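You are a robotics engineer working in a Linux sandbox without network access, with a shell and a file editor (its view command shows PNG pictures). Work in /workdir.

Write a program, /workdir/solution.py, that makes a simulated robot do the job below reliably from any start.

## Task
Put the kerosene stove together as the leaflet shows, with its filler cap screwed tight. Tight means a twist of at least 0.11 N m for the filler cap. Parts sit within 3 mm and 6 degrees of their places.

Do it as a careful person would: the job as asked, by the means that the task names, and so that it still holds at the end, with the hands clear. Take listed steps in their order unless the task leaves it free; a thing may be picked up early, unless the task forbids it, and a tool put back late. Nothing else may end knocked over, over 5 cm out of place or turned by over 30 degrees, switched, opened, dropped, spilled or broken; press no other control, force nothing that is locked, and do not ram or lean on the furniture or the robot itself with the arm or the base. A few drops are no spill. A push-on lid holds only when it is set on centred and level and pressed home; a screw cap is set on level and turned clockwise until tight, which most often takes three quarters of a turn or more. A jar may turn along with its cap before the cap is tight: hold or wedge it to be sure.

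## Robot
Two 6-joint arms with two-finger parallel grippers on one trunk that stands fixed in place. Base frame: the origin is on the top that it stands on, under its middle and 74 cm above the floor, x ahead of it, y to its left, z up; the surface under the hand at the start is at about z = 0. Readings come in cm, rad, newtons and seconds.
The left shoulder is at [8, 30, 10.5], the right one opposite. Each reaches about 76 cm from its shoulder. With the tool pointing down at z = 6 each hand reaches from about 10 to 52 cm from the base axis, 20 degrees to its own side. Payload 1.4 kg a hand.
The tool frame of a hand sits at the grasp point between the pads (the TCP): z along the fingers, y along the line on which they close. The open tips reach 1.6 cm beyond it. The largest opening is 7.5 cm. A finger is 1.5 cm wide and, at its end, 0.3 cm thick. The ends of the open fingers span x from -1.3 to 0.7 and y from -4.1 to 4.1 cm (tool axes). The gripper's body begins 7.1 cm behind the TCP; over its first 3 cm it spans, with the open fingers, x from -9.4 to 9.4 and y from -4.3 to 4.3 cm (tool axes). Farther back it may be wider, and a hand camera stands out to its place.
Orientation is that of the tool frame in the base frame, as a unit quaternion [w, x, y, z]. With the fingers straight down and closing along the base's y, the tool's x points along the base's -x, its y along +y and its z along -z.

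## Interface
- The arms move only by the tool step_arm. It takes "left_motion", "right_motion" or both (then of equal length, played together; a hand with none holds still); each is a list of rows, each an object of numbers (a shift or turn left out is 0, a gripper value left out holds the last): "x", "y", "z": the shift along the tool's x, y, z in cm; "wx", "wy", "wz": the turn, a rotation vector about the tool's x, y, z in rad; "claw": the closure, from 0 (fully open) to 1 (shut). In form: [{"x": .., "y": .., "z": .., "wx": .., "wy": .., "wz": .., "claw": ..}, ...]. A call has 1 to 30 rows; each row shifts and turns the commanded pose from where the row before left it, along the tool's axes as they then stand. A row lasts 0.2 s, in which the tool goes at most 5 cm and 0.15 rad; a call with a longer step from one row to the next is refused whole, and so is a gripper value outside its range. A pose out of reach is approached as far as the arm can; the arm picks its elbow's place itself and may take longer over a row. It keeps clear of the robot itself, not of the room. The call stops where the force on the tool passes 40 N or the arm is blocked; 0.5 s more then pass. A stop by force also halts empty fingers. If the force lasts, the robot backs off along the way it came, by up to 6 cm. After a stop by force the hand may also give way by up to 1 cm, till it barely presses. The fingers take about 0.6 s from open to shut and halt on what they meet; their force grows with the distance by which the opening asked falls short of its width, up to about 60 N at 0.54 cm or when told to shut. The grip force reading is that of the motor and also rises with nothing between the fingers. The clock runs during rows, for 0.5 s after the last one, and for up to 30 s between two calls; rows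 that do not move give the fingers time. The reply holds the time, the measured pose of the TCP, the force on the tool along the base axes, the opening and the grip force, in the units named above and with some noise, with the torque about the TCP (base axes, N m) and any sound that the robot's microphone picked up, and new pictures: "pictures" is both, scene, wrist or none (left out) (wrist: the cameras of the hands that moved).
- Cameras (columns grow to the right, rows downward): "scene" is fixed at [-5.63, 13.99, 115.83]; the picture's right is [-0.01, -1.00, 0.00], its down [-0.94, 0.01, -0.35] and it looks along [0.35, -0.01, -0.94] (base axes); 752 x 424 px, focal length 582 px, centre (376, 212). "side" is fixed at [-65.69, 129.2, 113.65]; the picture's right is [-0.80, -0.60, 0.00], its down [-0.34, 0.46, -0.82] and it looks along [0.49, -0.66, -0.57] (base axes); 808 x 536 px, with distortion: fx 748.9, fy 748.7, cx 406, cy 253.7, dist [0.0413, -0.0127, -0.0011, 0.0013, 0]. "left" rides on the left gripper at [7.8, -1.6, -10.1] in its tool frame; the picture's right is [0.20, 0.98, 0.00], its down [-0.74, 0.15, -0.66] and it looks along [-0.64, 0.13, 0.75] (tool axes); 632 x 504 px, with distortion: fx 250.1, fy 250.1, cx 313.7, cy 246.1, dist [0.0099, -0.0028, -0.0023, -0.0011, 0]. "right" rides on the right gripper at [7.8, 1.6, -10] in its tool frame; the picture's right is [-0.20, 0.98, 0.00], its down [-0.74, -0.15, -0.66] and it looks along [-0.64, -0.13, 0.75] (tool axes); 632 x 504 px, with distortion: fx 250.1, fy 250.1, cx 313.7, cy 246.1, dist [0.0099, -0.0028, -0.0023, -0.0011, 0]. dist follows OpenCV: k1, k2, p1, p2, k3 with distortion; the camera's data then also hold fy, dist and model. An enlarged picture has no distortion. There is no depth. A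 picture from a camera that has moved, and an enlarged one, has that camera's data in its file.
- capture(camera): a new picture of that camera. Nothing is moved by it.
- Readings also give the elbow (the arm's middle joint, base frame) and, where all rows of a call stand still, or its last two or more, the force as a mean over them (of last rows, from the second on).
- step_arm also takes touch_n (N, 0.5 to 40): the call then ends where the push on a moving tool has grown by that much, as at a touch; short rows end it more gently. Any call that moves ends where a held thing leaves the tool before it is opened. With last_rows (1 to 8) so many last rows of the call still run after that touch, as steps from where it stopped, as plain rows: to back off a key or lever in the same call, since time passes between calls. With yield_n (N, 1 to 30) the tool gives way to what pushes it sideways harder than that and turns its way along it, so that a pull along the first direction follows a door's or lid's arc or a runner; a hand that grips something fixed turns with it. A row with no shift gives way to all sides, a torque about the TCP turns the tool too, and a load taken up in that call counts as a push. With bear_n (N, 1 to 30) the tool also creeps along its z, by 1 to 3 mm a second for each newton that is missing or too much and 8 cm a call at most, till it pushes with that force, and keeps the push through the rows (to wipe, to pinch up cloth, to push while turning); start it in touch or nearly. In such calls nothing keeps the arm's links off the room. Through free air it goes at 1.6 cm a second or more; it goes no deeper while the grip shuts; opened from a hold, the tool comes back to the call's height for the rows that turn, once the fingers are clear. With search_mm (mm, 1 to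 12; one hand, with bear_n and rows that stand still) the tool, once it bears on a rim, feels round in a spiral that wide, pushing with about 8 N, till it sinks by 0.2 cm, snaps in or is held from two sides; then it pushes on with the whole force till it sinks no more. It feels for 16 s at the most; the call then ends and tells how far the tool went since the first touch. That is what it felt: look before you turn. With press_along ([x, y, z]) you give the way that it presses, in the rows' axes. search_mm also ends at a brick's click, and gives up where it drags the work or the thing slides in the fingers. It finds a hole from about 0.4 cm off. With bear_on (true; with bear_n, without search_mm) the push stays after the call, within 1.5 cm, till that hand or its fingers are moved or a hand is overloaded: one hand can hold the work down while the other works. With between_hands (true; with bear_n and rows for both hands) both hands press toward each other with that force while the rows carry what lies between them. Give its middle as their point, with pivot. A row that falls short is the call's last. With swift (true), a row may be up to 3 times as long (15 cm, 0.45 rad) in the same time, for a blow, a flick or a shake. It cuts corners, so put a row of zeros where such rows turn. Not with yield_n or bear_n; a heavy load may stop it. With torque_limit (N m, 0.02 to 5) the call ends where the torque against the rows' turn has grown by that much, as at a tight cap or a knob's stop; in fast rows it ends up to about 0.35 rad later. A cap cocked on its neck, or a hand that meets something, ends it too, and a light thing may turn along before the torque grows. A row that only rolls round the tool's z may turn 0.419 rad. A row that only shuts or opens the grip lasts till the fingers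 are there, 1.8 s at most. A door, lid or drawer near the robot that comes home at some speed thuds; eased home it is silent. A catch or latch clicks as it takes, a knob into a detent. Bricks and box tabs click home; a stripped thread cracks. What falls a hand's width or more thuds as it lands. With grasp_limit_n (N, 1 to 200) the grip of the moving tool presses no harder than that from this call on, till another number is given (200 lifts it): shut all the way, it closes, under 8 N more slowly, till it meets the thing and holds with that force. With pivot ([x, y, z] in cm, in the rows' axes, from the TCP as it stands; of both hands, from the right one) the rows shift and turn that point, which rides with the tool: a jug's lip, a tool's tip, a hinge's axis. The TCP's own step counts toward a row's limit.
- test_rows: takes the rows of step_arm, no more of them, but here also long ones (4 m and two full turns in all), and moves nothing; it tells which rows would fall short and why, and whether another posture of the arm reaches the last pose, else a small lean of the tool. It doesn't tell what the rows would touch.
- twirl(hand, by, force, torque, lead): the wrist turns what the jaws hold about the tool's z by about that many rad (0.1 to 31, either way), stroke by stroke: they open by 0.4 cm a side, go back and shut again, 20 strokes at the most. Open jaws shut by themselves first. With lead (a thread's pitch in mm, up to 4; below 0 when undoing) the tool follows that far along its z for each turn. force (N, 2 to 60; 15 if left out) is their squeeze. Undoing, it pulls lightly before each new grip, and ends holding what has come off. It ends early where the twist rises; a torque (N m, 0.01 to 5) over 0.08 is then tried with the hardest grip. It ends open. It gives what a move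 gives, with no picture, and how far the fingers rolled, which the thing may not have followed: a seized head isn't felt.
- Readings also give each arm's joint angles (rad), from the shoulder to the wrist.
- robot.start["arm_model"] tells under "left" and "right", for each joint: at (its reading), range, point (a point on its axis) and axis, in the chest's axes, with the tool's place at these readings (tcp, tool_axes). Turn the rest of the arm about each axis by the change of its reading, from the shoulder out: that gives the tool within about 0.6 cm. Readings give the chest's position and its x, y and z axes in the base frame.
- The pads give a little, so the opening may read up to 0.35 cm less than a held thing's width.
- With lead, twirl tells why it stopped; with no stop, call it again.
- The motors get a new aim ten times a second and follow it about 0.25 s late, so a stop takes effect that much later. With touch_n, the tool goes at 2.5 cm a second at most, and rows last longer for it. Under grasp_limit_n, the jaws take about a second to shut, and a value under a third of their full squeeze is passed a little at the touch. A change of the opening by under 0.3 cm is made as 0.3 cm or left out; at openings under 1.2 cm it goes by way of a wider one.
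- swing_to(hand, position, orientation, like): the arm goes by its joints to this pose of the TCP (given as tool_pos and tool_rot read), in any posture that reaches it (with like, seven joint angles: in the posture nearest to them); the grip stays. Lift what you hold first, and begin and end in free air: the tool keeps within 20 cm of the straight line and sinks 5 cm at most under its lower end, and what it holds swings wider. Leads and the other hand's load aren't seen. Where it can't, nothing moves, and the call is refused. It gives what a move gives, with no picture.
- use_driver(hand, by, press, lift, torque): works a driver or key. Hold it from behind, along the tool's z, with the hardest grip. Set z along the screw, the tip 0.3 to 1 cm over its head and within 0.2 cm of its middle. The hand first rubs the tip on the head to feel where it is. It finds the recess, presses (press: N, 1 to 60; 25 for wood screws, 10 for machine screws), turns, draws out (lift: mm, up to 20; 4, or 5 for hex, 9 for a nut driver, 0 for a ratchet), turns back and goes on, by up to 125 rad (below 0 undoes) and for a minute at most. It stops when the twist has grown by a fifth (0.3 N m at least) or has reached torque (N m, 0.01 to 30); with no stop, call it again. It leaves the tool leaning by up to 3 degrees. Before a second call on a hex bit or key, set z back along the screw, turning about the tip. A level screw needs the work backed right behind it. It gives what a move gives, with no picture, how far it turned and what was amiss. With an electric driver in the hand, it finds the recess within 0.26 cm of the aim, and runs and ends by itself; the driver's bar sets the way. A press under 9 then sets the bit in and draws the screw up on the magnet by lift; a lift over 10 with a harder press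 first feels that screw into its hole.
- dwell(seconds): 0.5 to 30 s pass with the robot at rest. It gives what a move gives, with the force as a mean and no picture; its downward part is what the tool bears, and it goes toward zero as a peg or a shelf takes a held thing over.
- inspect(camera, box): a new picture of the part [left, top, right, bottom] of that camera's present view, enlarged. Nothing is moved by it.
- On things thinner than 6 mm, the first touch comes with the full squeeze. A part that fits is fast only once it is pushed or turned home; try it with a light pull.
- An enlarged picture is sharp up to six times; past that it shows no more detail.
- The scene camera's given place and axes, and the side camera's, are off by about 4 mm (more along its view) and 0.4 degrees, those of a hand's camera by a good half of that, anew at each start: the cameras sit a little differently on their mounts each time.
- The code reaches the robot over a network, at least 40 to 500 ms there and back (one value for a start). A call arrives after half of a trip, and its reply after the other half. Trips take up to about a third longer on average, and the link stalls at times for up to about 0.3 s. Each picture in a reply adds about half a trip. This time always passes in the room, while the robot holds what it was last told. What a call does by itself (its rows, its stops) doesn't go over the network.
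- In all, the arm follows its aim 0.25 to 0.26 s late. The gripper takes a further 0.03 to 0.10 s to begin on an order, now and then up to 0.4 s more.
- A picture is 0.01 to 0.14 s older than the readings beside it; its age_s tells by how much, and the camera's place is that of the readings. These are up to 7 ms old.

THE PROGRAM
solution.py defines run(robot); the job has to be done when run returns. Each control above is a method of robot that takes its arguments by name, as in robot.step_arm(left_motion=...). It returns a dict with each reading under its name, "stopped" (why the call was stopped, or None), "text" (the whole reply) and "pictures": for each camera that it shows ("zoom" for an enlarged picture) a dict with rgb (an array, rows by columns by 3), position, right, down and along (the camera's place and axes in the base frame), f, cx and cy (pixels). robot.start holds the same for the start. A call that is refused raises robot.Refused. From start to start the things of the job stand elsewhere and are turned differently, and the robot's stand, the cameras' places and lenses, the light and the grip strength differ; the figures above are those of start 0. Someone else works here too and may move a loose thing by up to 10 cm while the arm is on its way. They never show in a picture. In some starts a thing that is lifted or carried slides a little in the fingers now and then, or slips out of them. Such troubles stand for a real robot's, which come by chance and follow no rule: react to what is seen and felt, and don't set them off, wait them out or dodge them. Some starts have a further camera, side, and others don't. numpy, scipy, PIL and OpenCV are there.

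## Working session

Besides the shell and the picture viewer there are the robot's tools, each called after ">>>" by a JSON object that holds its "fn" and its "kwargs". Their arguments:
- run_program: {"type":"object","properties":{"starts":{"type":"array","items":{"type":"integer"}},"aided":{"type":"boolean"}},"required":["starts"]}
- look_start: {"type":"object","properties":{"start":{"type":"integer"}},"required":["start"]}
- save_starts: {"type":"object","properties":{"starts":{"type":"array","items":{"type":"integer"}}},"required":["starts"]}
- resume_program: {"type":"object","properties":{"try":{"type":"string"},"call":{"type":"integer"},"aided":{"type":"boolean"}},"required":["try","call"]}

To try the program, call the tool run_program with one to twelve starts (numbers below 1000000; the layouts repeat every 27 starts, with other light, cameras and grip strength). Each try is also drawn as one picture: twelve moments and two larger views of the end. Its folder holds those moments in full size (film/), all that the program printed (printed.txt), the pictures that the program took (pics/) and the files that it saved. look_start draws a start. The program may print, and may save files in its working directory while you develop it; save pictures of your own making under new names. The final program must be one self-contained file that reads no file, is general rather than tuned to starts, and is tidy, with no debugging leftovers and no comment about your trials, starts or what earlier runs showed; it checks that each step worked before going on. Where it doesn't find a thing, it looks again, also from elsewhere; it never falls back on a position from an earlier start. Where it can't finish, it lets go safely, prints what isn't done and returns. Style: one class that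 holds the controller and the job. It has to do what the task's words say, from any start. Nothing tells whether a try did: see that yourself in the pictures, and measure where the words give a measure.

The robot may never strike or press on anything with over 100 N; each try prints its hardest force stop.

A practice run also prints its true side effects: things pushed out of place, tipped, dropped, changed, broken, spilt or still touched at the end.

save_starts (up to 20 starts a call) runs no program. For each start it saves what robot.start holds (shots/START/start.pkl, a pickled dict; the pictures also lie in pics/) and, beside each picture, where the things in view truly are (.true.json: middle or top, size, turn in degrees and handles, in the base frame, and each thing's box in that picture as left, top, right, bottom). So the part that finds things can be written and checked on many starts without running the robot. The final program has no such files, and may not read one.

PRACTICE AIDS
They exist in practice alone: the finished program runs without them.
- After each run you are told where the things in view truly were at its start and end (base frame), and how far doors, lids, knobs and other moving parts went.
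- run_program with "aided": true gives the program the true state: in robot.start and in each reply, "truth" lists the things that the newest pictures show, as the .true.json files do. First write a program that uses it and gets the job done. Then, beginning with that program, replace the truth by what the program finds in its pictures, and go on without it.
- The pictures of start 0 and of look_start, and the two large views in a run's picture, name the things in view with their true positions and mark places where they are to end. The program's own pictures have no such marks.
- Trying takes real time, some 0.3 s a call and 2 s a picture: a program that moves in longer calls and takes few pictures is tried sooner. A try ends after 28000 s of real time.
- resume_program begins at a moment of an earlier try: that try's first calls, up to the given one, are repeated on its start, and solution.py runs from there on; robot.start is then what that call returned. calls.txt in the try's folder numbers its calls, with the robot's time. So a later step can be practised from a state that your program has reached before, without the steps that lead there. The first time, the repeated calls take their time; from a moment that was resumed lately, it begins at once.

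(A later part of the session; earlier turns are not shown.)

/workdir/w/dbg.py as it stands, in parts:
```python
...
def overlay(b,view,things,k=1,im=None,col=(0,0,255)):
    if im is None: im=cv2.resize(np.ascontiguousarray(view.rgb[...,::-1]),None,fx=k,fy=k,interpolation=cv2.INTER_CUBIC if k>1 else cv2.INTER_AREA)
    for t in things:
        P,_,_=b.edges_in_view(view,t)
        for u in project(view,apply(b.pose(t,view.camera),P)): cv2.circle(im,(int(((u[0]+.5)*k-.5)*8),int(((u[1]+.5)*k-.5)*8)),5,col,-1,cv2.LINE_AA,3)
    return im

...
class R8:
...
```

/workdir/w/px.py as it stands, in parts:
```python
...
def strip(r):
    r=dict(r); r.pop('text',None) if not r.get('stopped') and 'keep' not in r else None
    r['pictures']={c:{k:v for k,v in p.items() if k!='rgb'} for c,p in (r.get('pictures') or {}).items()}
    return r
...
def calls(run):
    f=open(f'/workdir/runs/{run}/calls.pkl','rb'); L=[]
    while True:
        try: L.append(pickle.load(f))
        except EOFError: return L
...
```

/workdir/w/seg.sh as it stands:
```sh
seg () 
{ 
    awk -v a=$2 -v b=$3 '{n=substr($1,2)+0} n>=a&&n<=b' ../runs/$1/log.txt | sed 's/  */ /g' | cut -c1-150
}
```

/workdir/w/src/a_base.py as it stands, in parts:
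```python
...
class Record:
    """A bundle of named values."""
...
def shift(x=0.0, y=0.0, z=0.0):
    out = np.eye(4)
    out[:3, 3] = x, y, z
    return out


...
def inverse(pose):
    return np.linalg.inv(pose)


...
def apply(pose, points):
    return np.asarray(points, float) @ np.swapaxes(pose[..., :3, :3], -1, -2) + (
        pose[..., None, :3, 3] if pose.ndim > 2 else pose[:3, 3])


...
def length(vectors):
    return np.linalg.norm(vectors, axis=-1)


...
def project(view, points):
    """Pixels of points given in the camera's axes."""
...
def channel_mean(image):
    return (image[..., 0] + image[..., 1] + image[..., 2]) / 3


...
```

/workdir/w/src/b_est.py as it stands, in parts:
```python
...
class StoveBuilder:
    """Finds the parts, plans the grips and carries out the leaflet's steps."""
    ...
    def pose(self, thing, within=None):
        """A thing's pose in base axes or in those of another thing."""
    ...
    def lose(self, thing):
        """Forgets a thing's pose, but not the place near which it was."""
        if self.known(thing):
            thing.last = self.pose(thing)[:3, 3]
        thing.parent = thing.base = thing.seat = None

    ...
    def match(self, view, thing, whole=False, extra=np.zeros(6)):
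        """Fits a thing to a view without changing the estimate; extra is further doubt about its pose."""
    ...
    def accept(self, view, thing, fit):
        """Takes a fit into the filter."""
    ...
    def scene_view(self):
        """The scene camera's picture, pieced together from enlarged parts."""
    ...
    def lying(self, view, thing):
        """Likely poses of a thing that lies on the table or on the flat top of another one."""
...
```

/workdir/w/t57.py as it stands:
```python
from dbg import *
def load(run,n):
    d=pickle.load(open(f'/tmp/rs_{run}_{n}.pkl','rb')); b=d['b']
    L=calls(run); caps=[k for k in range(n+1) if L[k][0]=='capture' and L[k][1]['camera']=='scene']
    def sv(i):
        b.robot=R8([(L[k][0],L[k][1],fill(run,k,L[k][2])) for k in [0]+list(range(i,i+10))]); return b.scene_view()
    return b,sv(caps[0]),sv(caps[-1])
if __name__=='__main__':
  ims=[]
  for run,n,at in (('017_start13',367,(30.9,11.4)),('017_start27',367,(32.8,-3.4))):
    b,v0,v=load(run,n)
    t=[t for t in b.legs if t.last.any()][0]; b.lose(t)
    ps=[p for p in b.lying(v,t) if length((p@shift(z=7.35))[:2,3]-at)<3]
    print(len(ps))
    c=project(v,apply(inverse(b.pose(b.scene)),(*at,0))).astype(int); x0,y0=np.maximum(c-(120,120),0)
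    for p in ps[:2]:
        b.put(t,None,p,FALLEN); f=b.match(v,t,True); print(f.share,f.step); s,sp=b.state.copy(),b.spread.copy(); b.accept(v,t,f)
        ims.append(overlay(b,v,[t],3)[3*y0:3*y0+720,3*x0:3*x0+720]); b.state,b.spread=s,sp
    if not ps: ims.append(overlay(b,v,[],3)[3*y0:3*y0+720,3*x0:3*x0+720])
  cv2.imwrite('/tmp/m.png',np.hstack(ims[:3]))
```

View /tmp/m.png

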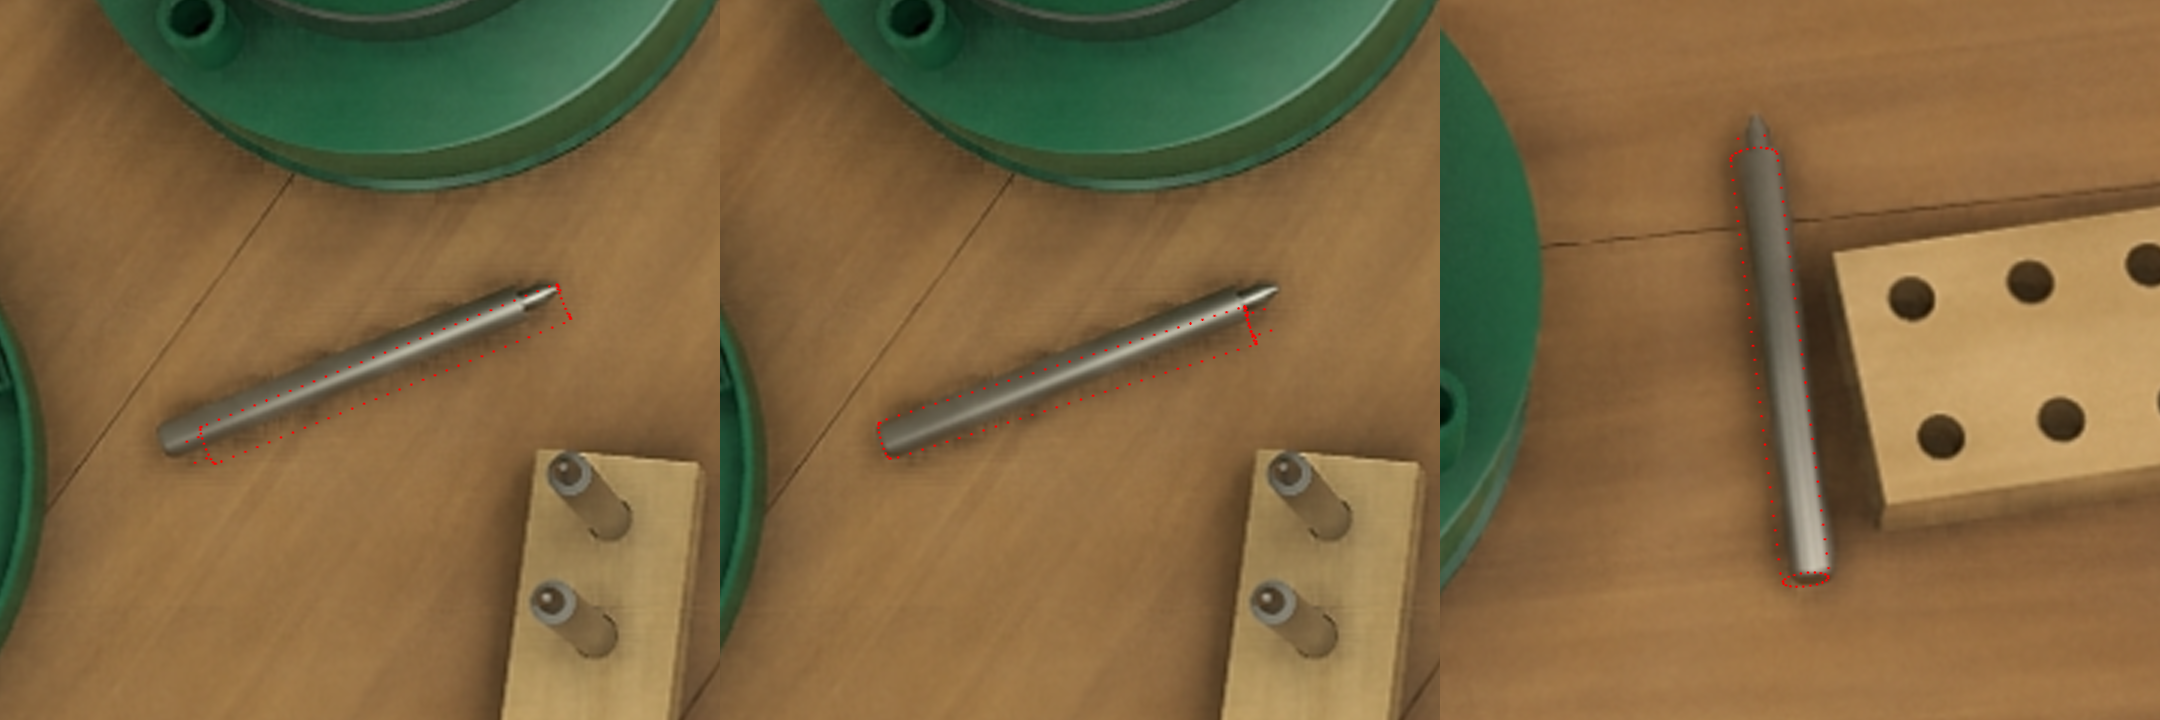

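```bash
cd /workdir/w && cat > t58.py <<'E'
from t57 import *
def hue_view(view,g=0.8):
    rgb=view.rgb.astype(np.float32)+6
    return Record(**{**vars(view),'rgb':np.clip(rgb*(100/channel_mean(cv2.GaussianBlur(rgb,(0,0),.01)))[...,None]**g,0,255).astype(np.uint8)})
ims=[]
for run,n,at in (('017_start13',367,(30.9,11.4)),('017_start27',367,(32.8,-3.4))):
    b,v0,v=load(run,n); row=[]
    t=[t for t in b.legs if t.last.any()][0]
    c=project(v,apply(inverse(b.pose(b.scene)),(*at,0))).astype(int); x0,y0=np.maximum(c-(100,100),0)
    for g in (.7,.85,1):
        b.lose(t); h=hue_view(v,g); out=[]
        for p in b.lying(h,t):
            b.put(t,None,p,FALLEN); f=b.match(h,t,True); out.append((f.share*min(1,2.5*f.shown),(p@shift(z=7.35))[:3,3],p,f))
        print(run,g,[('%.2f'%o[0],o[1].round(0).tolist()) for o in sorted(out,key=lambda o:-o[0])[:5]], ['%.2f'%o[0] for o in out if length(o[1][:2]-at)<3])
        o=max([o for o in out if length(o[1][:2]-at)<3],key=lambda o:o[0]); b.put(t,None,o[2],FALLEN)
        s,sp=b.state.copy(),b.spread.copy(); b.accept(h,t,o[3])
        row.append(overlay(b,h,[t],2)[2*y0:2*y0+400,2*x0:2*x0+400]); b.state,b.spread=s,sp
    row.append(cv2.resize(np.clip(3*abs(v.rgb.astype(int)-v0.rgb),0,255).astype(np.uint8)[y0:y0+200,x0:x0+200],None,fx=2,fy=2))
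    ims.append(np.hstack(row))
cv2.imwrite('/tmp/m.png',np.vstack(ims))
E
python3 t58.py
```

```text
017_start13 0.7 [('0.55', [75.0, 10.0, 1.0]), ('0.51', [57.0, 3.0, 1.0]), ('0.47', [14.0, 13.0, 4.0]), ('0.42', [75.0, 10.0, 1.0]), ('0.41', [17.0, -37.0, 3.0])] ['0.36', '0.20']
017_start13 0.85 [('0.51', [57.0, 3.0, 1.0]), ('0.39', [17.0, 13.0, 4.0]), ('0.35', [17.0, -37.0, 3.0]), ('0.34', [58.0, -13.0, 1.0]), ('0.34', [58.0, -8.0, 1.0])] ['0.30', '0.27']
017_start13 1 [('0.50', [57.0, 2.0, 1.0]), ('0.33', [57.0, -3.0, 1.0]), ('0.31', [57.0, -3.0, 1.0]), ('0.30', [54.0, -6.0, 1.0]), ('0.30', [57.0, 2.0, 1.0])] ['0.29', '0.28']
017_start27 0.7 [('0.87', [71.0, 33.0, 1.0]), ('0.74', [71.0, 33.0, 1.0]), ('0.66', [75.0, -11.0, 1.0]), ('0.64', [75.0, 34.0, 1.0]), ('0.56', [75.0, -11.0, 1.0])] ['0.42', '0.42']
017_start27 0.85 [('0.89', [70.0, -10.0, 1.0]), ('0.87', [71.0, 33.0, 1.0]), ('0.80', [70.0, -10.0, 1.0]), ('0.74', [71.0, 33.0, 1.0]), ('0.66', [75.0, -11.0, 1.0])] ['0.40', '0.38', '0.36', '0.06']
017_start27 1 [('0.76', [73.0, -10.0, 1.0]), ('0.66', [75.0, -11.0, 1.0]), ('0.66', [73.0, -10.0, 1.0]), ('0.56', [75.0, -11.0, 1.0]), ('0.40', [33.0, -3.0, 1.0])] ['0.40', '0.36', '0.26', '0.38', '0.37', '0.06']
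```

View /tmp/m.png

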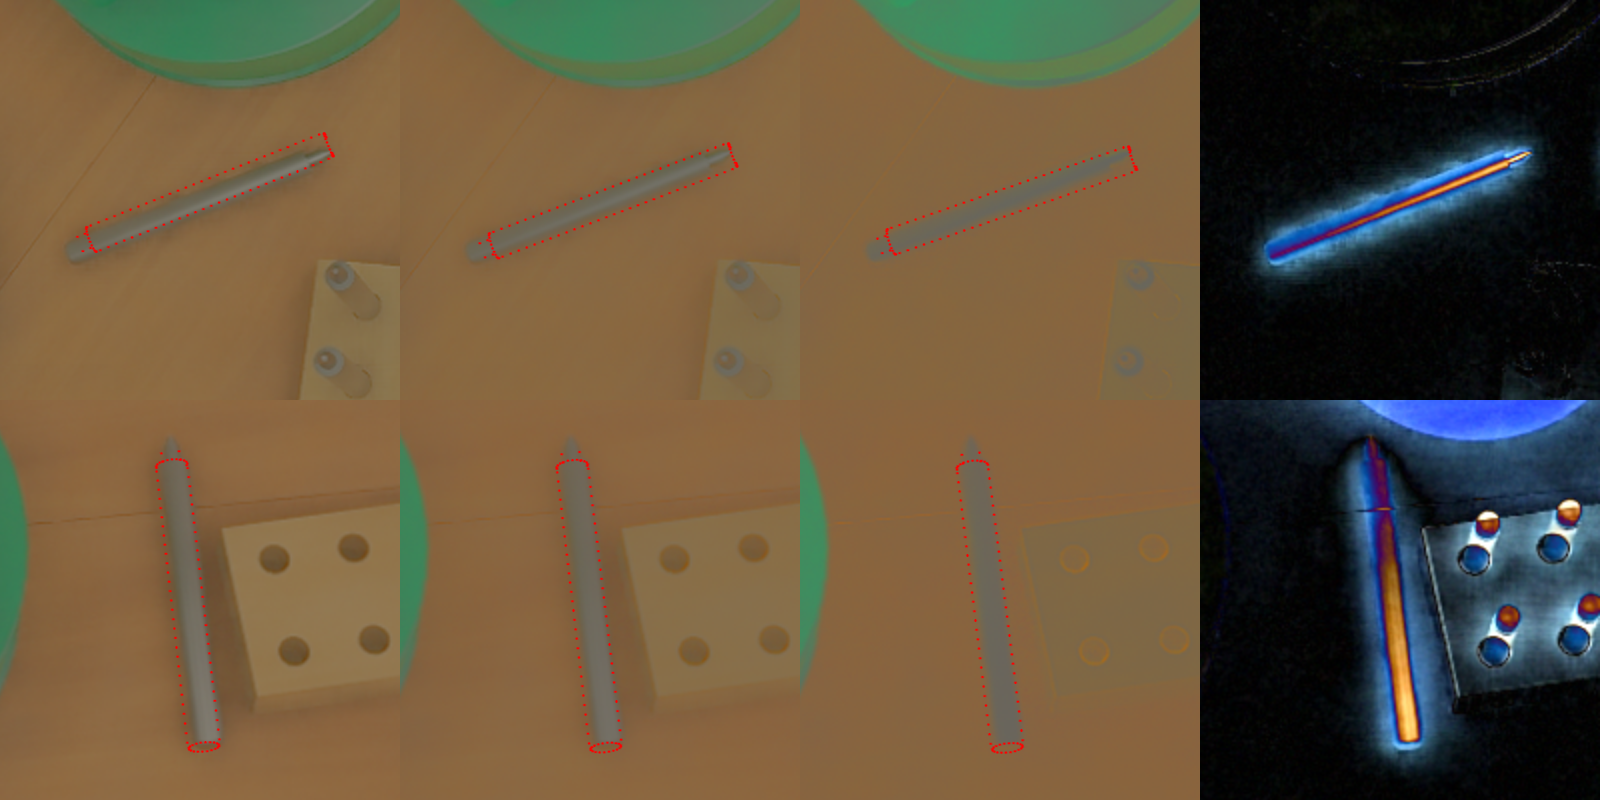

